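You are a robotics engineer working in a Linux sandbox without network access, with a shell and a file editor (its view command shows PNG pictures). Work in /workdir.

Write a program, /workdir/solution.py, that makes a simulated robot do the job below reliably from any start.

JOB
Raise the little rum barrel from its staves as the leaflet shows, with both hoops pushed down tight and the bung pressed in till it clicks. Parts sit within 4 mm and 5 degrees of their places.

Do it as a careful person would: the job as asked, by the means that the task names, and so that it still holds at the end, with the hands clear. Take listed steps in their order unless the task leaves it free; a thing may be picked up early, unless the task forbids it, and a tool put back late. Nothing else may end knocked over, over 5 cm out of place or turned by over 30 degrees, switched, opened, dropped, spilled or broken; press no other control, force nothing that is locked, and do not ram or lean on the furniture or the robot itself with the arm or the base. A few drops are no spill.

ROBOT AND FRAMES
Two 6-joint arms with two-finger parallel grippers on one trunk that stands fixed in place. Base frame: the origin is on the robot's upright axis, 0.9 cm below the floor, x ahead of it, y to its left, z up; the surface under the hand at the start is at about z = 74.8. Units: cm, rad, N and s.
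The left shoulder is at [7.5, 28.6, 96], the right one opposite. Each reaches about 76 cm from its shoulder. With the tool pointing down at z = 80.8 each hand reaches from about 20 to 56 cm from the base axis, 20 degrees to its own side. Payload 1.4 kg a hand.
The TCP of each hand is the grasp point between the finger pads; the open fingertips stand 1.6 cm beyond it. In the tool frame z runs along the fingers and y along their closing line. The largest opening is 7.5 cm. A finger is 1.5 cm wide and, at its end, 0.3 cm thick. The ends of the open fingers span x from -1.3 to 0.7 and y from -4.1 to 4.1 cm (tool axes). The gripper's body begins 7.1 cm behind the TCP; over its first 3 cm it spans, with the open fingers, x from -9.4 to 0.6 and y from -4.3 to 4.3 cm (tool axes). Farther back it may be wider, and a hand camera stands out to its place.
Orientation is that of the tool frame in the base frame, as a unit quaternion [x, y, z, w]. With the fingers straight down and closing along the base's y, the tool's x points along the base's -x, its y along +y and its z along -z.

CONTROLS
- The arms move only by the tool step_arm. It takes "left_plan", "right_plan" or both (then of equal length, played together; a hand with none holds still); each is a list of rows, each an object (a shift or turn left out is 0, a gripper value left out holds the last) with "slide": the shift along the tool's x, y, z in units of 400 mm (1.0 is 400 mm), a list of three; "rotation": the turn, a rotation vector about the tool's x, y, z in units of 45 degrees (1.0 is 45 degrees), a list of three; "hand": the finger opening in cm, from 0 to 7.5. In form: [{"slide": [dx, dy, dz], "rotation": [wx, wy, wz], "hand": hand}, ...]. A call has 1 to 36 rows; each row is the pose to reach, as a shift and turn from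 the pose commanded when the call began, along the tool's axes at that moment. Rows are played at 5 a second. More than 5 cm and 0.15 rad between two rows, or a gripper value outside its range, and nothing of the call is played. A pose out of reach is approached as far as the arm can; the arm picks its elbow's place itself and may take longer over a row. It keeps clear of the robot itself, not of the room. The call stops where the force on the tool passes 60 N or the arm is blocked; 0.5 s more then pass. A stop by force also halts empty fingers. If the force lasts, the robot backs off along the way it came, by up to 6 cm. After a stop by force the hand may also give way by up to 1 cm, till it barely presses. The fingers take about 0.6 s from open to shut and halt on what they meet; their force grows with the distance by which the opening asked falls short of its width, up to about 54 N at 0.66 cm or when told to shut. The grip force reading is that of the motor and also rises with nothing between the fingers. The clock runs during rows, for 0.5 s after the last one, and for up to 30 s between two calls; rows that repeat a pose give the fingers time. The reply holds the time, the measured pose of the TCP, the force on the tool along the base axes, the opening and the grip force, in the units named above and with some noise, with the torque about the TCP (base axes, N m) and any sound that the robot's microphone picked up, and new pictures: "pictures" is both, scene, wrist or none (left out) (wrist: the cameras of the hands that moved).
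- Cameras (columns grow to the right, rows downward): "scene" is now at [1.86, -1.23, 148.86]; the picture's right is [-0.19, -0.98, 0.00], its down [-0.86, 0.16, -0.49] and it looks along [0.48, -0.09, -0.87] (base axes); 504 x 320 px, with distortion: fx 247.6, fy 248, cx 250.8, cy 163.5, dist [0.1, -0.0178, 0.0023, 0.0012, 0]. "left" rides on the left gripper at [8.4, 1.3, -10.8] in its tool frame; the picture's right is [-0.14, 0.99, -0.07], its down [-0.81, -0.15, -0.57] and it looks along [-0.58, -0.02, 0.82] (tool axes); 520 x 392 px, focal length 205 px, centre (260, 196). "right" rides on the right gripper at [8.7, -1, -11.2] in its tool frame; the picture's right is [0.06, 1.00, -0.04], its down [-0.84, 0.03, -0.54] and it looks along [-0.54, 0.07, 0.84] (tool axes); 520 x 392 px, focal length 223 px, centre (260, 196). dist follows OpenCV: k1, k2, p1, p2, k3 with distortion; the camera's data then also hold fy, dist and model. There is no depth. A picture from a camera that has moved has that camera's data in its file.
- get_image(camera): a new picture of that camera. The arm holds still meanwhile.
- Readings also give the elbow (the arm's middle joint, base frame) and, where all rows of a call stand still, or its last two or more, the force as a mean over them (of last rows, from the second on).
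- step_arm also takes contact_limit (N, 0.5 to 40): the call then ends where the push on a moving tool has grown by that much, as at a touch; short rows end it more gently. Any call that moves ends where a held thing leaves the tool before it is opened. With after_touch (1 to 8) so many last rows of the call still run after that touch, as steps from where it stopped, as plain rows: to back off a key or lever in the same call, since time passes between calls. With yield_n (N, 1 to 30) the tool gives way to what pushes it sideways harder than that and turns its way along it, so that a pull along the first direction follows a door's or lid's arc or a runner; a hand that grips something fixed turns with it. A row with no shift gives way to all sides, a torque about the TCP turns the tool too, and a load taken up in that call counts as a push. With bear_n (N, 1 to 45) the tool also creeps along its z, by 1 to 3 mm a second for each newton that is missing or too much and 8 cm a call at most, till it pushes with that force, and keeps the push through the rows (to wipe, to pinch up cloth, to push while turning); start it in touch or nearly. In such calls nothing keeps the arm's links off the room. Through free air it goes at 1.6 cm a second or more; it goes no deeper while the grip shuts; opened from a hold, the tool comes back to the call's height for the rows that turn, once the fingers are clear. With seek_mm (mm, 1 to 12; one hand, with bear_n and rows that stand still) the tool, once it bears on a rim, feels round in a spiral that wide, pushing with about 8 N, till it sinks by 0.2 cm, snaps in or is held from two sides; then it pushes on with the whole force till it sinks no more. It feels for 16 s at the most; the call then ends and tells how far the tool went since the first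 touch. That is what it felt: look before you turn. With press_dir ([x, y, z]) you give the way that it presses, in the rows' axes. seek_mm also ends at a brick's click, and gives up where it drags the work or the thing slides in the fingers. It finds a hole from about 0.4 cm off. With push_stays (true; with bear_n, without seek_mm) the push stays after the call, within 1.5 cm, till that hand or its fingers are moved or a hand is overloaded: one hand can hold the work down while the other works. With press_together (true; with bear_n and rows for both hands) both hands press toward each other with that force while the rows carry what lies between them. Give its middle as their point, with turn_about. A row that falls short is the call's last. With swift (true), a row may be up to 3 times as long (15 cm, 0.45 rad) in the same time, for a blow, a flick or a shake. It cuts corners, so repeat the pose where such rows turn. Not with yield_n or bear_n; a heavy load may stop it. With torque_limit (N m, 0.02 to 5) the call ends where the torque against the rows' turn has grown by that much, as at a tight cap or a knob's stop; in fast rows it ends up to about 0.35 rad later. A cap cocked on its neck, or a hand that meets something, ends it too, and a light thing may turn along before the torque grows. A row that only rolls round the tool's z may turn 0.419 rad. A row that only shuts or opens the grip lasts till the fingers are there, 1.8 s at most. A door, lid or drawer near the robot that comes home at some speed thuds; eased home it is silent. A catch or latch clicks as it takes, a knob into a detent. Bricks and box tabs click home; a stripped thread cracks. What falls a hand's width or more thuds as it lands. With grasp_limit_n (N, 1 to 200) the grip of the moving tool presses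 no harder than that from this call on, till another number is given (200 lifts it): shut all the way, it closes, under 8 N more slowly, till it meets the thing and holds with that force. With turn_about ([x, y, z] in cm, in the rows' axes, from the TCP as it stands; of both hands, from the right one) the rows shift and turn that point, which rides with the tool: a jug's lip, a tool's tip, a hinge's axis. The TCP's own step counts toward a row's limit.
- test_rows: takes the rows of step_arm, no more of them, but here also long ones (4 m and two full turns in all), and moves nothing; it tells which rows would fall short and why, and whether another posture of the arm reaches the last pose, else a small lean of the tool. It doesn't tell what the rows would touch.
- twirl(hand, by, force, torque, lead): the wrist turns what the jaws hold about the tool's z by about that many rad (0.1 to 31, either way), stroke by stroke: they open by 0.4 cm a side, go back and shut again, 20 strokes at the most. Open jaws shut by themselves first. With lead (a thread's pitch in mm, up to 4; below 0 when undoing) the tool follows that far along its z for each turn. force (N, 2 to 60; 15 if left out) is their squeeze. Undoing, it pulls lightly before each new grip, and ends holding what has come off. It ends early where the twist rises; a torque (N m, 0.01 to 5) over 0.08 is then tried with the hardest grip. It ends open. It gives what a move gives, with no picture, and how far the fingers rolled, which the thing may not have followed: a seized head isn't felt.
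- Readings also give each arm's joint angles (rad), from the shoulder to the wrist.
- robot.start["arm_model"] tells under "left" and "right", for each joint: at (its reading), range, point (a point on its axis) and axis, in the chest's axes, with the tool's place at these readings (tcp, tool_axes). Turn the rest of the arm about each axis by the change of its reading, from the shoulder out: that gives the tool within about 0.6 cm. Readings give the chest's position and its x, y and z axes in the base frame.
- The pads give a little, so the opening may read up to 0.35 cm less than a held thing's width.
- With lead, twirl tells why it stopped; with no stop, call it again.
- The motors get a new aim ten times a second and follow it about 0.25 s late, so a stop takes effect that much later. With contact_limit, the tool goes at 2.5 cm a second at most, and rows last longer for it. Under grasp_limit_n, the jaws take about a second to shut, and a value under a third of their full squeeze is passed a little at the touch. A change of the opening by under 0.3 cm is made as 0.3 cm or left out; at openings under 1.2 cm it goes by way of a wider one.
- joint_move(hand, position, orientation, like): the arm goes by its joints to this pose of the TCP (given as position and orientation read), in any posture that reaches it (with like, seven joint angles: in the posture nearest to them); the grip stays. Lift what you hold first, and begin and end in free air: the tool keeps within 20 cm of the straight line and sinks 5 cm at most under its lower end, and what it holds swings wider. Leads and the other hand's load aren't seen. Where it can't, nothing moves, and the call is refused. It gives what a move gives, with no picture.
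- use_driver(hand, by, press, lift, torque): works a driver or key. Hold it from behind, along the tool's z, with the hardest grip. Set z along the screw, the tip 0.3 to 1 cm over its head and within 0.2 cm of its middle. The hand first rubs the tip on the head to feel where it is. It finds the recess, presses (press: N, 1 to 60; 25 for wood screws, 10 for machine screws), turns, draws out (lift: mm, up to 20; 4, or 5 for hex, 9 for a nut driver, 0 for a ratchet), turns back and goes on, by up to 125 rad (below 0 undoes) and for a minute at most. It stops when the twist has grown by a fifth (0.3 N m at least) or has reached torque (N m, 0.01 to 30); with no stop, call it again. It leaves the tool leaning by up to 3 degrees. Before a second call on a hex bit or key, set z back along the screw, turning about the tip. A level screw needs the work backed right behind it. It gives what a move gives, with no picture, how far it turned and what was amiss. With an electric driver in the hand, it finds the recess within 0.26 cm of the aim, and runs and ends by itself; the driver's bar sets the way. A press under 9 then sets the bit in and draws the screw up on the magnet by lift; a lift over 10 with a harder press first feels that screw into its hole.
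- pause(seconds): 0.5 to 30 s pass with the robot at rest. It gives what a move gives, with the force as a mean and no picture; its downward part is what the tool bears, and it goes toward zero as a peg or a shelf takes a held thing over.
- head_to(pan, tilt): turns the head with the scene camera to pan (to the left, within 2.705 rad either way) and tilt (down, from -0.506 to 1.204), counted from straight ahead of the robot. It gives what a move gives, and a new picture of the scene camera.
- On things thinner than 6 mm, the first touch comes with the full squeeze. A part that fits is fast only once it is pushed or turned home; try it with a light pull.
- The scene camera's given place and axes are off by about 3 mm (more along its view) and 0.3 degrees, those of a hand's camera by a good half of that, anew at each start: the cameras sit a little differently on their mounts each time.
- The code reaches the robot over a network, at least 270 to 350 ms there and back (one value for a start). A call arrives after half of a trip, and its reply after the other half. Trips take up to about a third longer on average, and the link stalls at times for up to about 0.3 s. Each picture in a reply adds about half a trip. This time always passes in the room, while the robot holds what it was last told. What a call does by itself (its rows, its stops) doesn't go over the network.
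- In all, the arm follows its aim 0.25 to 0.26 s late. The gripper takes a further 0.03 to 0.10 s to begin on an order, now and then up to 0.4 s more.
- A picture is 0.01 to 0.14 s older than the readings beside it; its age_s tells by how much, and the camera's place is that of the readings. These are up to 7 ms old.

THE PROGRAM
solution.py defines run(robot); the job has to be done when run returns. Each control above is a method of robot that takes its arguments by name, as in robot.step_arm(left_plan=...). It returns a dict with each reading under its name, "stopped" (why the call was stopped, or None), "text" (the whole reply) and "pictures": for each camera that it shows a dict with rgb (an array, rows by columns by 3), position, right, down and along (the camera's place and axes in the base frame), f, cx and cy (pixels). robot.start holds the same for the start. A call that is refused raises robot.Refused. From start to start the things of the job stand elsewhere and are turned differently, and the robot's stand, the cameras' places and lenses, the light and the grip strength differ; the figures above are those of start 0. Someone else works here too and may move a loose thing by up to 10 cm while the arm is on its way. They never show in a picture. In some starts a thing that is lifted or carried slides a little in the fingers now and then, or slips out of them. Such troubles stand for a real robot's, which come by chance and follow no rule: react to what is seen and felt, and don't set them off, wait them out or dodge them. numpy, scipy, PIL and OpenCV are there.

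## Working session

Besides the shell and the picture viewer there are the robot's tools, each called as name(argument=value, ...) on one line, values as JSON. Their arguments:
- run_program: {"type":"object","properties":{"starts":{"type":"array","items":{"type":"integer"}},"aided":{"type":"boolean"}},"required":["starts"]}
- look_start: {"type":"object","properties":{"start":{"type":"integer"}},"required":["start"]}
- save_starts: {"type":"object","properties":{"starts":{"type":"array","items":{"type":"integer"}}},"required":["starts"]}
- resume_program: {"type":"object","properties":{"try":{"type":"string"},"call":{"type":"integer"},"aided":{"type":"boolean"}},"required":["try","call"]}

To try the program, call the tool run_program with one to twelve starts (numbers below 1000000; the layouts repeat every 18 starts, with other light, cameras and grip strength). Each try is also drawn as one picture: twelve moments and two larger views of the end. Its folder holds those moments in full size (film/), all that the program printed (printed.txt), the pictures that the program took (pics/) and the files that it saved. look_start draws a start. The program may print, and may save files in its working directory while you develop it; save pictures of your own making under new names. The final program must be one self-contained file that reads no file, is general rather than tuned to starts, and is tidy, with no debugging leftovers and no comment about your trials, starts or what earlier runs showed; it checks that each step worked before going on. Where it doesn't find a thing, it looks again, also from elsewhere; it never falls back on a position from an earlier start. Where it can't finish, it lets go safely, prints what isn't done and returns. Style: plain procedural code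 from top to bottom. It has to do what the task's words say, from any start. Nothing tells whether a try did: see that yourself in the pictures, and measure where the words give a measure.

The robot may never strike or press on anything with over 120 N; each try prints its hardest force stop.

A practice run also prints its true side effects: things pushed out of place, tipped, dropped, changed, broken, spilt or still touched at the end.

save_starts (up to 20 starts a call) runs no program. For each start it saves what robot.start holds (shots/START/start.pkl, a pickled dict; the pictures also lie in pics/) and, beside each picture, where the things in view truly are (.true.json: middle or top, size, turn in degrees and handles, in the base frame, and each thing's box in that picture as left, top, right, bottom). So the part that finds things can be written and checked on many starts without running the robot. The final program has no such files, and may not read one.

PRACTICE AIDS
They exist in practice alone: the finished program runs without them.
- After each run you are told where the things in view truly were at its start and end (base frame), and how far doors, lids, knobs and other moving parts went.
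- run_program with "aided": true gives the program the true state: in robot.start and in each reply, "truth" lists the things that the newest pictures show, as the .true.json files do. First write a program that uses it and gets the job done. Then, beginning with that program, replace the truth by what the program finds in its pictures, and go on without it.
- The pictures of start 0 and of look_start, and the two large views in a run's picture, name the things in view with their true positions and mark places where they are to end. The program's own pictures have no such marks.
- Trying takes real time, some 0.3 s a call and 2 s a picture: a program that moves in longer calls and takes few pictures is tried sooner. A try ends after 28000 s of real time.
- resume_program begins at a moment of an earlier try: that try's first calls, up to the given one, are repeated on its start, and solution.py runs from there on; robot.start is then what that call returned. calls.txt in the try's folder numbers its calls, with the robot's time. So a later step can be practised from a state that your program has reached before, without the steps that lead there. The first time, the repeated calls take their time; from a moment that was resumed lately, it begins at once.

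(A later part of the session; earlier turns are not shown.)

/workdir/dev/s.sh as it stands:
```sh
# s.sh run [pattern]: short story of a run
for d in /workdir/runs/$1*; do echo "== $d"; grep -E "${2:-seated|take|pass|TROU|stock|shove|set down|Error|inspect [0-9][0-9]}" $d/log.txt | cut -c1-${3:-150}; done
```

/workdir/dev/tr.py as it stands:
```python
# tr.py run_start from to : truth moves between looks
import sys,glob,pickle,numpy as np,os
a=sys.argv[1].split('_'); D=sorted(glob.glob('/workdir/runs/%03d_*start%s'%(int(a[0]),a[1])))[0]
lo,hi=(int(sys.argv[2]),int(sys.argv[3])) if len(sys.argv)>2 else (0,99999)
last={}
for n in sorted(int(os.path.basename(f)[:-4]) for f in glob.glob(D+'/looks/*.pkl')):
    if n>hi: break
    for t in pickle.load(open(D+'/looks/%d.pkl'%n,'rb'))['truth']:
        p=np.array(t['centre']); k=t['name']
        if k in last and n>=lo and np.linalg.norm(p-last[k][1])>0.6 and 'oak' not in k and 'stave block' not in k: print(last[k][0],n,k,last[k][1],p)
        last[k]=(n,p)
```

run_program(starts=[44,37,42,43,46,47,49,50], aided=true)

```text
start 44: the program ran to its end; ended at 421 s after 184 calls; force stops 0; side effects: none; picture: runs/040_start44/film.png
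truly, at the start (base frame, cm): barrel foot middle [48.6, 11.8, 77.1], turned -74.0 degrees; tap stave middle [61.1, 29.8, 77.7], turned 6.0 degrees; oak stave middle [32.3, 17.5, 75.7], turned 25.0 degrees; oak stave middle [34.4, 38.5, 75.7], turned -80.0 degrees; oak stave middle [36.5, 32.2, 75.7], turned 90.0 degrees; oak stave middle [56.0, -15.7, 75.7], turned 102.0 degrees; oak stave middle [35.9, -8.5, 75.7], turned 130.0 degrees; oak stave middle [69.9, 16.1, 75.7], turned 178.0 degrees; oak stave middle [66.1, 2.4, 75.7], turned 111.0 degrees; wide hoop middle [45.8, 49.3, 75.5], turned -147.0 degrees; small hoop middle [72.1, -25.3, 75.3], turned -133.0 degrees; barrel head middle [34.0, 3.3, 75.7], turned 54.0 degrees; bung block middle [47.6, -23.9, 75.6], turned -135.0 degrees; stave block middle [47.5, 26.1, 76.1], turned -79.0 degrees; stave block middle [55.2, -7.1, 78.2], turned -77.0 degrees
truly, at the end (base frame, cm): barrel foot middle [39.5, 0.6, 77.1], turned -125.0 degrees; tap stave middle [61.1, 29.8, 77.7], turned 6.0 degrees; oak stave middle [32.3, 17.5, 75.7], turned 25.0 degrees; oak stave middle [34.4, 38.5, 75.7], turned -80.0 degrees; oak stave middle [36.5, 32.2, 75.7], turned 90.0 degrees; oak stave middle [56.0, -15.7, 75.7], turned 102.0 degrees; oak stave middle [50.0, -38.2, 75.7], turned 90.0 degrees; oak stave middle [69.9, 16.1, 75.7], turned 178.0 degrees; oak stave middle [66.1, 2.4, 75.7], turned 111.0 degrees; wide hoop middle [45.8, 49.3, 75.5], turned -147.0 degrees; small hoop middle [72.1, -25.3, 75.3], turned -133.0 degrees; barrel head middle [30.7, 47.7, 75.7], turned 49.0 degrees; barrel bung middle [70.6, -5.7, 76.0], turned -68.0 degrees; stave block middle [47.5, 26.1, 76.1], turned -79.0 degrees; bung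 block middle [47.6, -23.9, 75.6], turned -135.0 degrees
Trouble: no way to get at the bung
Trouble: no way to get at the bung
Trouble: no way to get at the bung
Trouble: no way to get at the bung
Trouble: no way to get at the bung

start 37: the program ran to its end; ended at 2609 s after 1237 calls; force stops 0; side effects: none; picture: runs/040_start37/film.png
truly, at the start (base frame, cm): barrel foot middle [47.9, -2.4, 77.0], turned 85.0 degrees; tap stave middle [33.2, 29.3, 76.0], turned 175.0 degrees; oak stave middle [43.2, 31.5, 75.5], turned -147.0 degrees; oak stave middle [34.6, 9.5, 75.5], turned 62.0 degrees; oak stave middle [60.6, 12.8, 75.5], turned 89.0 degrees; oak stave middle [44.3, -20.7, 78.8], turned -179.0 degrees; oak stave middle [61.4, -7.6, 75.5], turned 135.0 degrees; oak stave middle [59.6, -32.2, 75.5], turned 125.0 degrees; oak stave middle [26.4, -13.1, 75.5], turned -96.0 degrees; wide hoop middle [56.9, 34.0, 75.2], turned 178.0 degrees; small hoop middle [42.8, -38.2, 75.1], turned -8.0 degrees; barrel head middle [31.1, -1.5, 75.5], turned 84.0 degrees; barrel bung middle [24.3, -25.1, 75.8], turned -61.0 degrees; stave block middle [47.0, -20.2, 76.0], turned -97.0 degrees; bung block middle [30.2, -32.8, 75.4], turned -125.0 degrees; stave block middle [53.8, 19.3, 76.0], turned -89.0 degrees
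truly, at the end (base frame, cm): barrel foot middle [56.0, 6.9, 77.0], turned 142.0 degrees; tap stave middle [60.8, 12.8, 85.0], turned 142.0 degrees; oak stave middle [29.6, -57.4, 75.5], turned 83.0 degrees; oak stave middle [30.3, -17.4, 75.5], turned -1.0 degrees; oak stave middle [34.3, 13.9, 75.5], turned -23.0 degrees; oak stave middle [46.8, -4.6, 75.5], turned 66.0 degrees; oak stave middle [56.0, -44.6, 75.5], turned 105.0 degrees; oak stave middle [42.3, 39.3, 75.5], turned -20.0 degrees; oak stave middle [59.1, 6.5, 79.8], turned -87.0 degrees; wide hoop middle [56.9, 34.0, 75.2], turned 178.0 degrees; small hoop middle [42.8, -38.2, 75.1], turned -8.0 degrees; barrel head middle [31.1, -1.5, 75.5], turned 84.0 degrees; barrel bung middle [24.3, -25.1, 75.8], turned -61.0 degrees; bung block middle [30.2, -32.8, 75.4], turned -125.0 degrees; stave block middle [47.0, -20.2, 76.0], turned -97.0 degrees; stave block middle [53.9, 19.6, 76.0], turned -88.0 degrees
Trouble: the foot's rivets were not to be seen
Trouble: the left hand stayed 1.6 cm off its aim
Trouble: the right arm was stopped: stopped in row 2 (left hand): the held thing left the tool; the commanded pose is now the measured one
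Trouble: the oak stave slipped out of the left hand
Trouble: the foot is not where it was thought to be
Trouble: the left hand stayed 0.9 cm off its aim
Trouble: no foot was found
Trouble: the right hand stayed 1.7 cm off its aim
Trouble: no hand could take the oak stave as it lay

start 42: the program ran to its end; ended at 2649 s after 1534 calls; force stops 0; side effects: none; picture: runs/040_start42/film.png
truly, at the start (base frame, cm): barrel foot middle [55.9, -2.9, 77.4], turned -146.0 degrees; tap stave middle [34.5, 3.0, 77.6], turned 118.0 degrees; oak stave middle [52.6, 35.6, 76.0], turned -33.0 degrees; oak stave middle [61.2, 15.6, 76.0], turned -163.0 degrees; oak stave middle [51.6, 14.7, 83.6], turned -92.0 degrees; oak stave middle [48.1, -7.3, 76.8], turned 38.0 degrees; oak stave middle [29.5, -28.1, 76.0], turned 41.0 degrees; oak stave middle [31.6, -37.4, 76.0], turned -133.0 degrees; oak stave middle [34.8, -22.4, 76.0], turned 19.0 degrees; wide hoop middle [34.9, 28.8, 75.7], turned 108.0 degrees; small hoop middle [54.4, -35.5, 75.6], turned -32.0 degrees; barrel head middle [33.6, -5.5, 76.0], turned -70.0 degrees; barrel bung middle [40.8, -43.0, 76.3], turned -157.0 degrees; stave block middle [43.9, 14.9, 76.4], turned -92.0 degrees; bung block middle [41.4, -35.4, 75.9], turned -77.0 degrees; stave block middle [52.6, -21.8, 76.4], turned -87.0 degrees
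truly, at the end (base frame, cm): barrel foot middle [38.8, -0.1, 77.4], turned -95.0 degrees; tap stave middle [31.6, 0.5, 85.2], turned -94.0 degrees; oak stave middle [39.3, 5.4, 85.2], turned 175.0 degrees; oak stave middle [35.3, 4.1, 85.2], turned -140.0 degrees; oak stave middle [34.7, -3.7, 85.2], turned -49.0 degrees; oak stave middle [38.4, -5.6, 85.2], turned -4.0 degrees; oak stave middle [44.3, -0.5, 85.2], turned 85.0 degrees; oak stave middle [43.1, 3.5, 85.2], turned 130.0 degrees; oak stave middle [42.4, -4.3, 85.2], turned 40.0 degrees; wide hoop middle [38.9, -0.1, 88.9], turned 160.0 degrees; small hoop middle [38.9, -0.1, 92.5], turned 63.0 degrees; barrel head middle [38.9, -0.1, 92.9], turned 130.0 degrees; barrel bung middle [38.9, -0.1, 94.1], turned -153.0 degrees; bung block middle [41.4, -35.4, 75.9], turned -77.0 degrees; stave block middle [52.6, -21.8, 76.4], turned -87.0 degrees; stave block middle [43.7, 14.7, 76.4], turned -93.0 degrees
Trouble: the oak stave is not where it was thought to be
Trouble: the right hand stayed 1.8 cm off its aim
Trouble: the left hand stayed 1.6 cm off its aim

start 43: the program ran to its end; ended at 2451 s after 1434 calls; force stops 0; side effects: none; picture: runs/040_start43/film.png
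truly, at the start (base frame, cm): barrel foot middle [50.9, -13.5, 77.0], turned -105.0 degrees; tap stave middle [39.6, 11.6, 77.3], turned -61.0 degrees; oak stave middle [67.7, 6.7, 75.7], turned 31.0 degrees; oak stave middle [31.8, -0.8, 75.7], turned -99.0 degrees; oak stave middle [61.6, 14.7, 75.7], turned 120.0 degrees; oak stave middle [65.7, -23.1, 75.7], turned 3.0 degrees; oak stave middle [35.5, -26.4, 75.7], turned 133.0 degrees; oak stave middle [63.2, -38.9, 75.7], turned 111.0 degrees; oak stave middle [26.4, -36.2, 75.7], turned 68.0 degrees; wide hoop middle [44.7, 23.2, 75.4], turned -154.0 degrees; small hoop middle [52.8, -52.1, 75.3], turned 111.0 degrees; barrel head middle [33.6, -11.2, 75.7], turned 124.0 degrees; barrel bung middle [36.8, -40.0, 76.0], turned 110.0 degrees; stave block middle [48.1, -33.5, 76.1], turned -94.0 degrees; bung block middle [31.0, -45.2, 75.6], turned -60.0 degrees; stave block middle [50.3, 1.4, 76.1], turned -94.0 degrees
truly, at the end (base frame, cm): barrel foot middle [43.3, -11.7, 77.0], turned -70.0 degrees; tap stave middle [36.8, -13.9, 84.3], turned -71.0 degrees; oak stave middle [45.5, -7.1, 84.3], turned 154.0 degrees; oak stave middle [41.0, -16.3, 84.3], turned -26.0 degrees; oak stave middle [41.6, -6.8, 84.3], turned -160.0 degrees; oak stave middle [48.1, -10.0, 84.3], turned 109.0 degrees; oak stave middle [45.0, -16.6, 84.3], turned 19.0 degrees; oak stave middle [38.6, -9.5, 84.3], turned -116.0 degrees; oak stave middle [47.9, -13.9, 84.3], turned 64.0 degrees; wide hoop middle [43.2, -11.7, 87.8], turned 130.0 degrees; small hoop middle [43.3, -11.7, 91.1], turned 163.0 degrees; barrel head middle [43.2, -11.7, 91.4], turned -116.0 degrees; barrel bung middle [43.2, -11.7, 92.6], turned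 78.0 degrees; bung block middle [31.0, -45.2, 75.6], turned -60.0 degrees; stave block middle [48.1, -33.5, 76.1], turned -94.0 degrees
Trouble: the right hand missed its grip on the oak stave
Trouble: the oak stave is not where it was thought to be

start 46: the program ran to its end; ended at 2415 s after 1145 calls; force stops 0; side effects: cask stave is still touched; picture: runs/040_start46/film.png
truly, at the start (base frame, cm): barrel foot middle [49.9, -12.1, 76.8], turned -97.0 degrees; tap stave middle [29.6, 3.6, 77.1], turned 13.0 degrees; oak stave middle [64.1, -3.6, 75.4], turned -150.0 degrees; oak stave middle [65.4, 4.7, 75.5], turned -160.0 degrees; oak stave middle [42.0, 17.9, 75.4], turned -146.0 degrees; oak stave middle [26.3, -32.2, 75.4], turned 80.0 degrees; oak stave middle [61.0, -38.3, 75.6], turned 139.0 degrees; oak stave middle [59.5, -32.4, 75.4], turned -46.0 degrees; oak stave middle [33.2, -50.3, 75.4], turned -65.0 degrees; wide hoop middle [49.4, -43.5, 75.1], turned 91.0 degrees; small hoop middle [54.2, 20.8, 75.0], turned 177.0 degrees; barrel head middle [30.1, -13.8, 75.4], turned -13.0 degrees; barrel bung middle [29.8, -38.9, 75.7], turned 146.0 degrees; bung block middle [35.2, -42.2, 75.3], turned -94.0 degrees; stave block middle [46.8, -28.1, 75.8], turned 98.0 degrees; stave block middle [47.2, 3.6, 75.8], turned -90.0 degrees
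truly, at the end (base frame, cm): barrel foot middle [45.9, -11.4, 76.8], turned -87.0 degrees; tap stave middle [38.6, -11.8, 84.4], turned -87.0 degrees; oak stave middle [63.8, -3.8, 75.4], turned -151.0 degrees; oak stave middle [46.2, -18.3, 87.7], turned 4.0 degrees; oak stave middle [42.1, -15.4, 84.5], turned -43.0 degrees; oak stave middle [46.2, -15.9, 84.5], turned 3.0 degrees; oak stave middle [51.4, -10.9, 84.4], turned 95.0 degrees; oak stave middle [41.5, 31.6, 75.4], turned -94.0 degrees; oak stave middle [50.2, -14.8, 84.5], turned 50.0 degrees; wide hoop middle [51.2, -42.7, 75.1], turned 89.0 degrees; small hoop middle [54.2, 20.8, 75.0], turned 177.0 degrees; barrel head middle [30.1, -13.8, 75.4], turned -13.0 degrees; barrel bung middle [29.8, -38.9, 75.7], turned 146.0 degrees; stave block middle [47.2, 3.6, 75.8], turned -90.0 degrees; stave block middle [46.8, -28.1, 75.8], turned 98.0 degrees; bung block middle [35.2, -42.2, 75.3], turned -94.0 degrees
Trouble: the right hand stayed 0.8 cm off its aim
refused it found no way there; nothing moved
Trouble: the left hand stayed 1.3 cm off its aim
Trouble: the left hand missed its grip on the oak stave
Trouble: the oak stave is not where it was thought to be
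Trouble: the oak stave is not where it was thought to be
Trouble: the oak stave is not where it was thought to be
Trouble: no way to get at the oak stave
Trouble: the right hand stayed 1.2 cm off its aim
Trouble: no foot was found
Trouble: the right hand stayed 1.2 cm off its aim

start 47: the program ran to its end; ended at 2696 s after 1586 calls; force stops 0; side effects: none; picture: runs/040_start47/film.png
truly, at the start (base frame, cm): barrel foot middle [46.7, -7.2, 76.8], turned -100.0 degrees; tap stave middle [35.2, 11.8, 82.8], turned -85.0 degrees; oak stave middle [31.8, 18.7, 75.5], turned 95.0 degrees; oak stave middle [61.8, 15.9, 75.5], turned -172.0 degrees; oak stave middle [60.6, 4.2, 75.5], turned 115.0 degrees; oak stave middle [50.4, -32.0, 75.8], turned -154.0 degrees; oak stave middle [57.0, -33.7, 75.9], turned 133.0 degrees; oak stave middle [29.3, -25.2, 75.5], turned -102.0 degrees; oak stave middle [64.1, -9.8, 75.5], turned 2.0 degrees; wide hoop middle [67.8, -43.7, 75.2], turned -174.0 degrees; small hoop middle [47.6, 31.1, 75.0], turned -108.0 degrees; barrel head middle [32.4, -5.0, 75.5], turned 74.0 degrees; barrel bung middle [28.9, -38.7, 75.7], turned 152.0 degrees; bung block middle [36.9, -41.0, 75.4], turned -86.0 degrees; stave block middle [48.4, -20.7, 75.8], turned -87.0 degrees; stave block middle [45.8, 12.7, 75.8], turned -85.0 degrees
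truly, at the end (base frame, cm): barrel foot middle [38.4, -2.4, 76.8], turned -66.0 degrees; tap stave middle [31.9, -5.2, 84.4], turned -66.0 degrees; oak stave middle [43.4, -4.2, 84.4], turned 70.0 degrees; oak stave middle [36.5, -7.3, 84.4], turned -20.0 degrees; oak stave middle [40.6, -7.2, 84.4], turned 24.0 degrees; oak stave middle [33.4, -0.5, 84.4], turned -111.0 degrees; oak stave middle [43.3, -0.2, 84.4], turned 114.0 degrees; oak stave middle [40.3, 2.6, 84.4], turned 159.0 degrees; oak stave middle [36.2, 2.5, 84.4], turned -156.0 degrees; wide hoop middle [38.4, -2.4, 88.3], turned -102.0 degrees; small hoop middle [38.4, -2.3, 91.5], turned -98.0 degrees; barrel head middle [38.4, -2.4, 91.8], turned -110.0 degrees; barrel bung middle [38.4, -2.4, 93.1], turned -71.0 degrees; bung block middle [36.9, -41.0, 75.4], turned -86.0 degrees; stave block middle [48.4, -20.0, 75.8], turned -88.0 degrees
Trouble: the right hand stayed 0.9 cm off its aim
Trouble: the left hand missed its grip on the oak stave
Trouble: the oak stave slipped out of the left hand

start 49: the program ran to its end; ended at 2333 s after 1384 calls; force stops 0; side effects: none; picture: runs/040_start49/film.png
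truly, at the start (base frame, cm): barrel foot middle [57.2, -15.6, 75.5], turned -168.0 degrees; tap stave middle [56.9, 13.0, 74.6], turned 120.0 degrees; oak stave middle [38.2, 13.9, 74.1], turned -140.0 degrees; oak stave middle [64.2, 5.4, 74.1], turned 170.0 degrees; oak stave middle [42.7, 22.0, 74.1], turned 52.0 degrees; oak stave middle [33.5, -51.5, 74.3], turned 51.0 degrees; oak stave middle [24.8, -41.6, 74.1], turned -11.0 degrees; oak stave middle [48.3, -34.9, 81.4], turned -96.0 degrees; oak stave middle [62.7, -37.5, 74.1], turned 178.0 degrees; wide hoop middle [56.6, 28.0, 73.8], turned 105.0 degrees; small hoop middle [49.0, -50.7, 73.7], turned -10.0 degrees; barrel head middle [34.4, -15.8, 74.1], turned 25.0 degrees; barrel bung middle [33.6, -26.3, 74.4], turned 6.0 degrees; stave block middle [46.3, -34.7, 74.5], turned -95.0 degrees; bung block middle [31.3, -43.0, 74.0], turned 94.0 degrees; stave block middle [48.7, -0.4, 74.5], turned -66.0 degrees
truly, at the end (base frame, cm): barrel foot middle [44.4, -16.2, 75.5], turned -116.0 degrees; tap stave middle [38.2, -13.2, 83.0], turned -115.0 degrees; oak stave middle [46.2, -21.1, 83.0], turned 20.0 degrees; oak stave middle [46.7, -11.4, 83.0], turned 154.0 degrees; oak stave middle [42.2, -20.9, 83.0], turned -25.0 degrees; oak stave middle [49.4, -14.4, 83.0], turned 110.0 degrees; oak stave middle [49.2, -18.5, 83.0], turned 65.0 degrees; oak stave middle [39.5, -17.9, 83.0], turned -70.0 degrees; oak stave middle [42.7, -11.2, 83.0], turned -161.0 degrees; wide hoop middle [44.4, -16.2, 86.6], turned 50.0 degrees; small hoop middle [44.4, -16.2, 89.8], turned 24.0 degrees; barrel head middle [44.5, -16.2, 90.3], turned -160.0 degrees; barrel bung middle [44.5, -16.2, 91.5], turned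 -2.0 degrees; bung block middle [31.4, -42.9, 74.0], turned 92.0 degrees; stave block middle [46.3, -34.3, 74.5], turned -111.0 degrees
Trouble: the left hand stayed 0.9 cm off its aim
Trouble: the right hand stayed 0.9 cm off its aim

start 50: the program ran to its end; ended at 1970 s after 1066 calls; force stops 0; side effects: none; picture: runs/040_start50/film.png
truly, at the start (base frame, cm): barrel foot middle [58.7, -0.7, 77.1], turned 107.0 degrees; tap stave middle [51.5, 21.2, 82.8], turned 0.0 degrees; oak stave middle [66.0, 23.3, 75.7], turned -159.0 degrees; oak stave middle [29.9, 17.2, 75.6], turned 40.0 degrees; oak stave middle [45.2, 35.6, 75.6], turned 2.0 degrees; oak stave middle [38.7, 7.9, 75.6], turned -56.0 degrees; oak stave middle [28.3, -19.0, 75.6], turned -36.0 degrees; oak stave middle [63.7, -29.2, 76.9], turned 8.0 degrees; oak stave middle [60.5, -31.6, 75.8], turned -68.0 degrees; wide hoop middle [55.9, 32.6, 75.3], turned -93.0 degrees; small hoop middle [48.3, -34.3, 75.1], turned -101.0 degrees; barrel head middle [32.0, -0.6, 75.6], turned -19.0 degrees; barrel bung middle [33.7, -22.5, 75.9], turned -120.0 degrees; bung block middle [35.4, -29.3, 75.5], turned -58.0 degrees; stave block middle [47.8, -16.7, 76.0], turned -96.0 degrees; stave block middle [51.2, 18.2, 76.0], turned -96.0 degrees
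truly, at the end (base frame, cm): barrel foot middle [38.1, -0.2, 77.1], turned 158.0 degrees; tap stave middle [41.2, 7.0, 85.3], turned 157.0 degrees; oak stave middle [54.6, 6.4, 77.1], turned -153.0 degrees; oak stave middle [43.7, -2.5, 85.3], turned 67.0 degrees; oak stave middle [32.6, 2.1, 85.3], turned -113.0 degrees; oak stave middle [35.8, 5.4, 85.3], turned -158.0 degrees; oak stave middle [32.6, -2.4, 85.3], turned -68.0 degrees; oak stave middle [35.8, -5.7, 85.3], turned -23.0 degrees; oak stave middle [40.4, -5.7, 85.3], turned 22.0 degrees; wide hoop middle [55.9, 32.6, 75.3], turned -93.0 degrees; small hoop middle [48.7, -34.3, 75.1], turned -100.0 degrees; barrel head middle [35.5, -46.7, 75.6], turned 47.0 degrees; barrel bung middle [33.7, -22.5, 75.9], turned -120.0 degrees; stave block middle [51.2, 18.3, 76.0], turned -95.0 degrees; bung block middle [35.4, -29.3, 75.5], turned -58.0 degrees; leaflet middle [83.9, -5.5, 88.3], turned -102.0 degrees
Trouble: the left hand missed its grip on the oak stave
Trouble: the oak stave is not where it was thought to be
Trouble: the left hand missed its grip on the oak stave
Trouble: the oak stave is not where it was thought to be
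Trouble: the left hand missed its grip on the oak stave
Trouble: the oak stave is not where it was thought to be
Trouble: the oak stave slipped out of the left hand
```

```bash
cd /workdir; sort -k4 -n /tmp/mon.txt | tail -1; dev/s.sh 040_start37 'TROUBLE|step |shove|site|set down|slide|take|stock|wiggle|seated' 170 | sed 's/real .*//' | cut -c1-170
```

```text
bash: line 523: setsid: command not found
== /workdir/runs/040_start37
38 stock foot:83 leaf:0 stav:95 stav:91 head:95 oak :91 oak :93 oak :93 oak :96 oak :85 oak :87 oak :75 tap :95 bung:93 wide:84 smal:80 bung:56
38 SNAP step foot 
38 site [47.62 -2.63] []
38 take oak stave [61.   -7.92 75.22] right costs [8.6 5.3] grip [-1.09  0.   -5.87] [0.88 0.   0.48] 7.09
48 set down oak stave [ 55.44 -45.01  75.16]
60 shove oak stave [60.36 12.43 76.5 ] to [60.17  4.43 76.5 ] left 12.72 True
131 stock foot:79 leaf:0 stav:91 stav:95 head:95 oak :91 oak :93 oak :95 oak :92 oak :93 oak :98 oak :87 tap :95 bung:89 wide:83 smal:76 bung:87
131 take oak stave [61.13  6.69 76.44] left costs [ 4.5 10. ] grip [0.05 0.   2.04] [-0.88  0.   -0.48] 7.09
143 set down oak stave [52.07 47.88 76.44]
188 slide foot [47.61 -2.7 ] [47.61 -2.7 ] 1.30 right 0.96
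205 TROUBLE the foot's rivets were not to be seen 3 ['attempt', 'ready_foot', 'find_rivets']
205 SNAP step foot 
205 site [47.54 -2.7 ] []
236 SNAP step stave 1 
238 take tap stave [32.14 29.26 76.88] right costs [9.  8.9] grip [-0.72  0.16 -5.89] [0.15 0.7  0.7 ] 3.24
331 seated 0 [-0.28  1.84 -0.01  0.21  0.04 -0.06] 0.92
331 SNAP step stave 2 
337 take oak stave [ 43.85 -20.94  78.51] right costs [ 8.5  8.9 11.3  7.8 10.3  9.5  inf 10.8  9.8  inf  inf  9.6  8.4  inf] grip [-0.6   0.   -5.68] [1. 0. 0.] 7.09
362 TROUBLE the left hand stayed 1.6 cm off its aim 6 ['attempt', 'raise_stave', 'bring', 'fetch', 'pass_on', 'steer']
362 SNAP step stave 2 
441 wiggle 1.15
449 seated 1 [ 1.22 -0.12  1.77 -0.04  0.07  0.03] 0.83
449 SNAP step stave 3 
454 take oak stave [52.26 47.96 76.49] left costs [ 8.6 10.3 10.2 10.6  inf 12.2 10.2  inf  inf 10.8  8.4  inf] grip [0.17 0.   0.46] [-0.97  0.   -0.25] 7.09
528 seated 2 [ 0.1   1.38  0.61  0.15  0.1  -0.03] 0.82
528 SNAP step stave 4 
533 take oak stave [ 25.98 -13.22  75.21] right costs [10.3  9.2 12.2  9.   inf 11.1 12.   inf  inf 11.2] grip [-1.1   0.   -4.99] [1. 0. 0.] 7.09
622 wiggle 1.27
625 wiggle 0.48
633 seated 3 [ 0.16  1.12 -0.59  0.09 -0.14  0.  ] 0.80
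633 SNAP step stave 5 
638 take oak stave [34.33  9.29 75.17] left costs [ 8.4  9.2  inf 11.2 10.5  inf  inf 11.1] grip [-1.1   0.   -5.53] [1. 0. 0.] 7.09
710 seated 4 [ 0.04  1.22 -0.77  0.22  0.06 -0.02] 0.89
710 SNAP step stave 6 
715 take oak stave [43.19 31.32 75.21] left costs [ inf 12.1 10.1  inf  inf 10.7] grip [-1.43 -0.21 -5.09] [0.98 0.2  0.  ] 7.09
740 TROUBLE the right arm was stopped: stopped in row 2 (left hand): the held thing left the tool; the commanded pose is now the measured one 8 ['attempt', 'raise_stave',
740 SNAP step stave 6 
745 TROUBLE the oak stave slipped out of the left hand 6 ['attempt', 'recover', 'withdraw', 'park', 'travel', 'check_hold']
745 SNAP step stave 6 
794 stock foot:79 leaf:0 stav:86 stav:94 head:92 oak :67 oak :LOST oak :LOST oak :79 oak :LOST oak :88 oak :LOST tap :34 bung:86 wide:83 smal:73 bung:91
794 SNAP step stave 2 
875 stock foot:56 leaf:0 stav:89 stav:83 head:92 oak :40 oak :40 oak :LOST oak :83 oak :LOST oak :90 oak :LOST tap :45 bung:90 wide:76 smal:81 bung:91
875 SNAP step stave 3 
875 take oak stave [ 59.08 -32.75  75.23] right costs [ inf 12.2  inf 10.7] grip [-1.22  0.   -5.68] [0.97 0.   0.25] 7.09
940 TROUBLE the foot is not where it was thought to be 5 ['attempt', 'raise_stave', 'bring', 'take_posts', 'confirm']
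940 SNAP step foot 
987 stock foot:68 leaf:0 stav:99 stav:92 head:95 tap :0 oak :0 oak :0 oak :0 oak :83 oak :71 oak :56 oak :LOST bung:96 wide:82 smal:87 bung:0
1005 set down oak stave [42.36 39.27 76.44]
1019 site [45. -6.] ['oak stave', 'oak stave']
1019 take oak stave [54.05  0.61 85.7 ] right costs [5.1 3.3] grip [ 0.4   0.   -0.34] [-0.96  0.   -0.3 ] 7.09
1031 set down oak stave [ 29.88 -17.62  76.44]
1045 site [45. -6.] ['oak stave']
1045 take oak stave [50.34 10.22 85.4 ] left costs [4.6 5.4] grip [0.39 0.   1.23] [-0.96  0.   -0.3 ] 7.09
1057 set down oak stave [34.01 13.73 76.44]
1070 site [44.  5.] []
1070 slide foot [55.66  6.45] [44.  5.] -0.60 left 0.86
1077 TROUBLE the left hand stayed 0.9 cm off its aim 6 ['attempt', 'ready_foot', 'place_foot', 'slide_foot', 'approach', 'steer']
1077 SNAP step foot 
1139 stock foot:80 leaf:0 stav:92 stav:88 head:96 oak :93 oak :69 tap :65 oak :90 oak :95 oak :93 oak :91 oak :LOST bung:93 wide:81 smal:80 bung:90
1139 TROUBLE no foot was found 2 ['attempt', 'recover']
1139 SNAP step stave 2 
1139 take oak stave [58.87  6.3  80.78] right costs [6.1 5.2] grip [-0.27  0.   -3.6 ] [-0.73 -0.    0.68] 7.09
1147 TROUBLE the right hand stayed 1.7 cm off its aim 8 ['attempt', 'raise_stave', 'bring', 'fetch', 'pick_up', 'take', 'approach', 'steer']
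1147 SNAP step stave 2 
1209 stock foot:89 leaf:0 stav:96 stav:95 head:94 oak :93 oak :83 tap :46 oak :87 oak :95 oak :91 oak :91 oak :85 bung:92 wide:82 smal:79 bung:89
1209 take oak stave [55.78 13.45 85.62] left costs [3.8 5.1] grip [0.06 0.   0.46] [-0.88  0.   -0.48] 7.09
1223 set down oak stave [46.65 -4.85 76.44]
1237 TROUBLE no hand could take the oak stave as it lay 4 ['attempt', 'raise_stave', 'bring', 'fetch']
```

```bash
cd /workdir && python3 dev/tr.py 40_37 2>&1 | grep -i "foot" | cut -c1-200 | head -20
```

```text
794 875 barrel foot [47.8 -2.4 77. ] [55.8  7.  77. ]
```

```bash
cd /workdir && python3 dev/tr.py 40_37 700 900 2>&1 | cut -c1-200 | tail -20; awk '$1>=730 && $1<=875' runs/040_start37/log.txt | cut -c1-130
```

```text
794 875 barrel foot [47.8 -2.4 77. ] [55.8  7.  77. ]
794 875 tap stave [50.6  4.8 85. ] [60.  13.4 85. ]
732   inspect 1 0.94 0.94 [ 0.    0.01 -0.01  0.02 -0.02  0.19]
732     look lr *oak  95/146 oak  66/41 foot 90/206 oak  77/24 head 87/92
732   study o 59 -18.1/-21.3
733      . r [33.7   1.6  94.32] op 3.88 F [1 0 2] e [ 0  1  4 -2  1 -1]
735     look lr *oak  94/145 oak  48/35 foot 92/200 head 91/90
735   steer right miss 0.15 [-0.02 -0.12  0.07] [ 0.13 -0.14 -0.1 ] [0. 0. 0.]
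736      . r [34.36  2.79 91.72] op 3.88 F [1 0 3] e [-2  2 -2  4 -4 -4]
738     look lr *oak  92/138 oak  62/28 foot 91/175 head 90/91 stav 96/115
738   steer right miss 0.07 [ 0.01 -0.03  0.06] [ 0.06  0.11 -0.27] [0. 0. 0.]
739      . r [34.46  2.06 90.97] op 1.60 F [ 1 -1  0] e [ 0  8  1 24 42  3] stopped in row 2 (left hand): the held thing left the 
740 TROUBLE the right arm was stopped: stopped in row 2 (left hand): the held thing left the tool; the commanded pose is now the m
740 SNAP step stave 6 real 1296 s, clock 1374, cpu 143, size 1.054
741      . r [33.14  0.34 94.65] op 1.60 F [-1  0 -3] e [ 1 11 13 34  9 -7]
742      . r [ 32.48 -42.77 106.28] op 1.60 F [-1  4 -4] e [ 4 -5  7  6  9  5]
744      . l [ 32.88  42.76 106.44] op 0.00 F [ 0 -2 -3] e [16  7 -9  6 18  5]
745 TROUBLE the oak stave slipped out of the left hand 6 ['attempt', 'recover', 'withdraw', 'park', 'travel', 'check_hold']
745 SNAP step stave 6 real 1313 s, clock 1391, cpu 143, size 1.054
746      . l [33.65 29.48 98.55] op 0.00 F [3 1 1] e [-2  0 -2  0  3 -7]
749      . l [25.18 40.07 96.77] op 0.00 F [ 0 -1  0] e [3 2 1 2 3 4]
752      . l [ 52.77   6.22 104.03] op 0.00 F [ 4 -3  3] e [  1   4  -5 -12  -1  -1]
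755      . l [46.62 36.94 99.34] op 0.00 F [ 6 -2  1] e [ 1 -2  3  4 -6  0]
758      . l [ 43.54  48.92 101.01] op 0.00 F [5 2 1] e [ 2  2  0  3  1 -1]
761      . l [ 32.75  48.63 106.75] op 0.00 F [2 1 3] e [ 4 -1  1  1  0  2]
764      . l [15.76 41.78 98.36] op 0.00 F [1 1 1] e [ 0 -5  0  5  3 -5]
767      . l [40.85 31.83 98.98] op 0.00 F [-2  1  0] e [ 2 -2  6 -6  2  6]
770      . l [41.17 44.26 99.25] op 0.00 F [-6 -1 -3] e [ 2  0  5 -1  1  3]
773      . l [ 32.65  42.85 106.4 ] op 0.00 F [2 0 2] e [ 1 -5  4 -2 -1 -5]
775      . r [ 37.22 -28.71 102.14] op 1.58 F [ 1 -2  0] e [-2  2 -2 17 19 -8]
778      . r [ 27.61 -39.29  97.98] op 1.58 F [-4  3 -4] e [-3  6  9 -4  5  1]
781      . r [ 52.66  -6.7  100.28] op 1.58 F [-2 -2 -3] e [  1   6  -1  14 -11   6]
784      . r [ 48.12 -34.47  98.66] op 1.58 F [-1  1 -2] e [  2   0  15   3 -13  -4]
787      . r [ 45.34 -46.86 102.46] op 1.58 F [ 6 -2  2] e [-1  8  8  7 -8 -5]
790      . r [ 34.48 -50.85 107.69] op 1.58 F [ 3 -1  3] e [-1  3  4 17 -3 -2]
793      . r [ 32.7  -42.69 106.01] op 1.58 F [-4  1 -4] e [ 4  9  3  7 -4  1]
794   study o 39 -26.9/-30.8 o 24 -27.2/-31.3
794     look lllllllllrrrrrr tap  34/125 foot 79/1070 stav 94/542 wide 83/1098 oak  67/204
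794 stock foot:79 leaf:0 stav:86 stav:94 head:92 oak :67 oak :LOST oak :LOST oak :79 oak :LOST oak :88 oak :LOST tap :34 bung:86 w
794 SNAP step stave 2 real 1452 s, clock 1503, cpu 158, size 1.055
795      . l [ 37.64  31.75 103.77] op 0.00 F [ 0  0 -2] e [ 0 -3 -2  0  3 -8]
798      . l [27.97 36.28 99.41] op 0.00 F [-2 -2 -3] e [ 3  6  7 -3  4 10]
801      . l [ 56.87   8.35 102.32] op 0.00 F [-6  4 -3] e [-2  0 -5 -8  0  3]
804      . l [48.45 35.14 99.26] op 0.00 F [3 0 2] e [-1  2  0  5 -3  2]
807      . l [ 46.06  49.28 101.36] op 0.00 F [3 0 1] e [ 2  1 -2  6 -3 -3]
810      . l [ 34.36  48.   104.61] op 0.00 F [4 1 2] e [ 2  1 -6  4 -1 -1]
813      . l [ 33.15   2.37 100.45] op 0.00 F [0 1 0] e [ 5  5  1  2  9 -1]
816      . l [ 45.87  -2.31 102.69] op 0.00 F [-4  2 -3] e [ 1  1 -1  3  5 -1]
819      . l [54.6  13.15 98.71] op 0.00 F [-4  1 -3] e [ 0 -1  1  4 -1  3]
822      . l [36.31  3.54 99.65] op 0.00 F [ 3 -1  1] e [-115  322 -498  384 -100 -908]
823      . l [30.55  3.41 99.74] op 0.00 F [ 2 -2  2] e [ 2 -4  1  4  5 -2]
826      . l [ 43.85  -0.24 101.25] op 0.00 F [-6  4 -2] e [  -1 -156  252 -198   35  621]
827      . l [ 46.1   -3.07 101.86] op 0.00 F [-8  5 -4] e [-4  0  3 -1 -4  3]
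830      . l [51.08  4.82 98.73] op 0.00 F [-9  4 -4] e [-1 -5  8 -4 -3 -2]
833      . l [ 32.66  42.78 106.45] op 0.00 F [2 2 2] e [ 3  3 -7 11  0 -1]
835      . r [ 34.77 -27.08 101.41] op 1.58 F [ 2 -2  0] e [-1 -4  5  7 23 -2]
838      . r [ 26.57 -36.66  97.27] op 1.58 F [-3  3 -3] e [ 0  8  3 -3  6  4]
841      . r [52.23 -4.96 98.6 ] op 1.58 F [ 1  1 -1] e [  1  17 -12   1  -7   5]
844      . r [ 45.07 -39.99 101.86] op 1.58 F [6 1 1] e [  1   7   3   6 -18  -3]
847      . r [ 47.26 -47.56 101.23] op 1.58 F [ 3 -1  1] e [ -3   0  10   7 -14  -4]
850      . r [ 32.08 -48.41 106.75] op 1.58 F [ 3 -1  2] e [ 0  3  1 14 -1  2]
853      . r [30.1  -3.3  96.42] op 1.58 F [-3 -5 -4] e [-38 -11  19  -5  -2 -92]
854      . r [29.41 -2.08 96.01] op 1.58 F [-2 -4 -2] e [ 1  7 12 -2  3 -4]
857      . r [51.51 -7.79 97.4 ] op 1.58 F [-4  0 -2] e [ 0  0 16 90 -7 17]
860      . r [ 52.33   6.64 101.46] op 1.60 F [2 1 1] e [-64 -81 -12 -75 105  23]
861      . r [48.66  9.94 97.78] op 1.58 F [ 1 -2  1] e [ -4 -27   4 -54  23  13]
864      . r [26.31 -5.26 98.08] op 1.58 F [2 2 2] e [-3 -1  7  1  5 -3]
867      . r [ 49.85 -15.2   98.11] op 1.58 F [-6  0 -3] e [3 2 9 5 3 7]
870      . r [46.89 -3.   94.83] op 1.58 F [-6 -6 -3] e [-2  5  6  4 -3  1]
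873      . r [ 34.37 -41.84 105.8 ] op 1.58 F [3 0 2] e [  73   44  -16  -14   -1 -132]
874      . r [ 32.58 -42.7  106.16] op 1.58 F [ 2 -1  0] e [ 3 -1  7  4 -3 -9]
875   study o 7 -5.7/-5.7 o 47 -36.2/-41.0 o 30 -36.0/-42.8
875     look llllllllllllrrrrrrrrrrrr oak  40/942 tap  45/765 foot 56/3963 stav 83/1359 wide 76/1484
875 stock foot:56 leaf:0 stav:89 stav:83 head:92 oak :40 oak :40 oak :LOST oak :83 oak :LOST oak :90 oak :LOST tap :45 bung:90 wid
875 SNAP step stave 3 real 1712 s, clock 1721, cpu 185, size 1.055
875 placing [ inf 0.71]
875 take oak stave [ 59.08 -32.75  75.23] right costs [ inf 12.2  inf 10.7] grip [-1.22  0.   -5.68] [0.97 0.   0.25] 7.09
```

```bash
cd /workdir && cat > dev/st.sh <<'E'
# st.sh run_start from to: condensed story
awk -v a=${2:-0} -v b=${3:-99999} '$1>=a && $1<=b' /workdir/runs/$1/log.txt | grep -E 'TROUBLE|step |shove|site|set down|slide|take |stock|wiggle|pass ' | sed -E "s/real .*//; s/ costs \[[^]]*\]//; s/ [0-9]+ \['attempt', / [/; s/', '/ /g; s/ +/ /g; s/pass (left|right) \[[^]]*\]/pass \1/; s/leaf:0 //; s/oak :/o/g" | cut -c1-${4:-170}
E
chmod +x dev/st.sh; dev/st.sh 040_start46 | grep -v " pass "; dev/st.sh 040_start50 780
```

```text
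38 stock foot:80 stav:91 stav:75 head:93 tap :94 o88 o84 o86 o88 o81 o74 o91 bung:85 wide:62 smal:79 bung:91
38 SNAP step foot 
38 site [ 43. -10.] []
38 slide foot [ 49.61 -12.26] [ 43. -10.] 0.60 right 0.85
54 site [ 42.99 -10.11] []
74 SNAP step stave 1 
76 take tap stave [29.35 3.44 76.1 ] right grip [ 0.49 0. -2.06] [-0.88 -0. 0.48] 6.80
150 SNAP step stave 2 
156 take oak stave [41.76 17.79 74.9 ] left grip [-1.08 0. -4.69] [1. 0. 0.] 6.80
223 SNAP step stave 3 
228 take oak stave [ 25.92 -32.38 74.91] right grip [-1.27 0. 4.75] [1. 0. 0.] 6.80
324 SNAP step stave 4 
330 take oak stave [ 32.76 -50.45 74.94] right grip [-1.27 0. 5.17] [1. 0. 0.] 6.80
420 SNAP step stave 5 
425 take oak stave [ 60.57 -38.43 75.03] right grip [-0.89 0. -5.73] [0.73 0. 0.68] 5.80
434 TROUBLE the right hand stayed 0.8 cm off its aim ['raise_stave bring fetch pick_up take approach steer']
434 SNAP step stave 5 
437 take oak stave [ 60.53 -38.4 75.08] right grip [-1.16 -0. -4.03] [0.96 0. 0.3 ] 5.80
522 SNAP step stave 6 
528 take oak stave [ 59.22 -32.44 74.87] right grip [-1.55 0. 5.09] [1. 0. 0.] 6.80
626 SNAP step stave 7 
631 take oak stave [65.21 4.44 74.93] left grip [-3.93 0.4 7.56] [ 0.51 -0.25 -0.82] 7.40
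676 TROUBLE the left hand stayed 1.3 cm off its aim ['raise_stave bring fetch pass_on steer']
676 SNAP step stave 7 
705 TROUBLE the left hand missed its grip on the oak stave ['raise_stave bring fetch pass_on close_on']
705 SNAP step stave 7 
733 stock foot:86 stav:91 stav:85 head:93 tap :60 o79 o88 o0 o84 o61 o72 o89 bung:0 wide:0 smal:80 bung:0
740 TROUBLE the oak stave is not where it was thought to be ['raise_stave bring fetch pass_on confirm']
740 SNAP step stave 7 
753 TROUBLE the oak stave is not where it was thought to be ['recover lay_aside set_down fetch pass_on confirm']
753 SNAP step stave 7 
778 stock foot:87 stav:91 stav:83 head:92 tap :36 o88 o0 o0 o0 o11 o58 o0 bung:0 wide:0 smal:82 bung:0
778 SNAP step foot 
785 TROUBLE the oak stave is not where it was thought to be ['ready_foot lay_aside set_down fetch pass_on confirm']
785 SNAP step foot 
809 set down oak stave [37.35 15.79 76.22]
824 site [ 45.53 -11.59] ['tap stave oak stave oak stave oak stave oak stave oak stave']
824 TROUBLE no way to get at the oak stave ['ready_foot place_foot move_part']
824 SNAP step foot 
867 stock foot:59 stav:92 stav:78 head:80 o58 o89 oLOST o78 oLOST oLOST oLOST oLOST bung:86 wide:59 smal:78 bung:89
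867 site [ 45.5 -11.57] ['oak stave']
867 take oak stave [49.68 -7.03 84.57] right grip [-1.05 0.51 6.65] [ 0.19 -0.39 -0.9 ] 3.44
895 set down oak stave [41.52 31.5 76.22]
909 site [ 43. -10.] []
909 slide foot [ 45.54 -11.59] [ 43. -10.] 0.30 right 0.87
916 TROUBLE the right hand stayed 1.2 cm off its aim ['ready_foot place_foot slide_foot approach steer']
916 SNAP step foot 
999 stock foot:79 stav:90 stav:75 head:94 o86 o92 tap :75 o81 o61 o64 oLOST oLOST bung:82 wide:69 smal:77 bung:89
999 TROUBLE no foot was found ['recover']
999 SNAP step stave 3 
1077 stock foot:84 stav:92 stav:82 head:94 o84 o94 tap :73 o74 o72 o62 o63 oLOST bung:88 wide:74 smal:79 bung:90
1077 take oak stave [37.3 15.78 76.11] left grip [ 0.21 0. -1.91] [-1. 0. 0.] 6.80
1144 TROUBLE the right hand stayed 1.2 cm off its aim ['raise_stave steer']
780 SNAP step stave 7 
784 take oak stave [29.97 17.26 75.02] left grip [-1.24 0. 3.85] [0.97 0. 0.25] 7.18
794 pass left [-0.39 -0.11 -4.19] [0.03 0.98 0.2 ]
813 pass right [-1.11 0.56 7.06] [ 0.18 -0.5 -0.85]
880 SNAP step stave 8 
885 take oak stave [66.04 23.57 75.12] left grip [-2.41 1.62 4.67] [ 0.73 -0.64 -0.25] 6.00
898 TROUBLE the left hand missed its grip on the oak stave ['raise_stave bring fetch pick_up take close_on']
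898 SNAP step stave 8 
900 take oak stave [66.03 23.5 75.09] left grip [-2.64 1.64 4.43] [ 0.75 -0.66 -0.1 ] 6.00
903 TROUBLE the oak stave is not where it was thought to be ['raise_stave bring fetch pick_up take approach confirm']
903 SNAP step stave 8 
971 stock foot:87 stav:91 stav:95 head:91 o69 o64 o75 o94 o84 o66 tap :80 o78 bung:94 wide:80 smal:74 bung:91
971 take oak stave [67.6 23.42 75.08] left grip [-2.75 1.51 6.57] [ 0.75 -0.66 -0.1 ] 6.00
984 TROUBLE the left hand missed its grip on the oak stave ['raise_stave bring fetch pick_up take close_on']
984 SNAP step stave 8 
986 take oak stave [67.64 23.46 75.02] left grip [-2.72 1.49 6.81] [ 0.73 -0.64 -0.25] 6.00
989 TROUBLE the oak stave is not where it was thought to be ['raise_stave bring fetch pick_up take approach confirm']
989 SNAP step stave 8 
1053 stock foot:87 stav:91 stav:93 head:92 o75 o71 o70 o84 o88 o73 tap :71 o77 bung:97 wide:80 smal:67 bung:92
1053 take oak stave [72.78 23.38 75.07] left grip [-3.25 2.93 -7.34] [ 0.38 -0.89 0.25] 6.00
1064 pass left [-1.12 -0.51 7.13] [ 0.19 0.39 -0.9 ]
1066 TROUBLE the oak stave slipped out of the left hand ['raise_stave bring fetch pass_on travel follow play_rows check_hold']
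```

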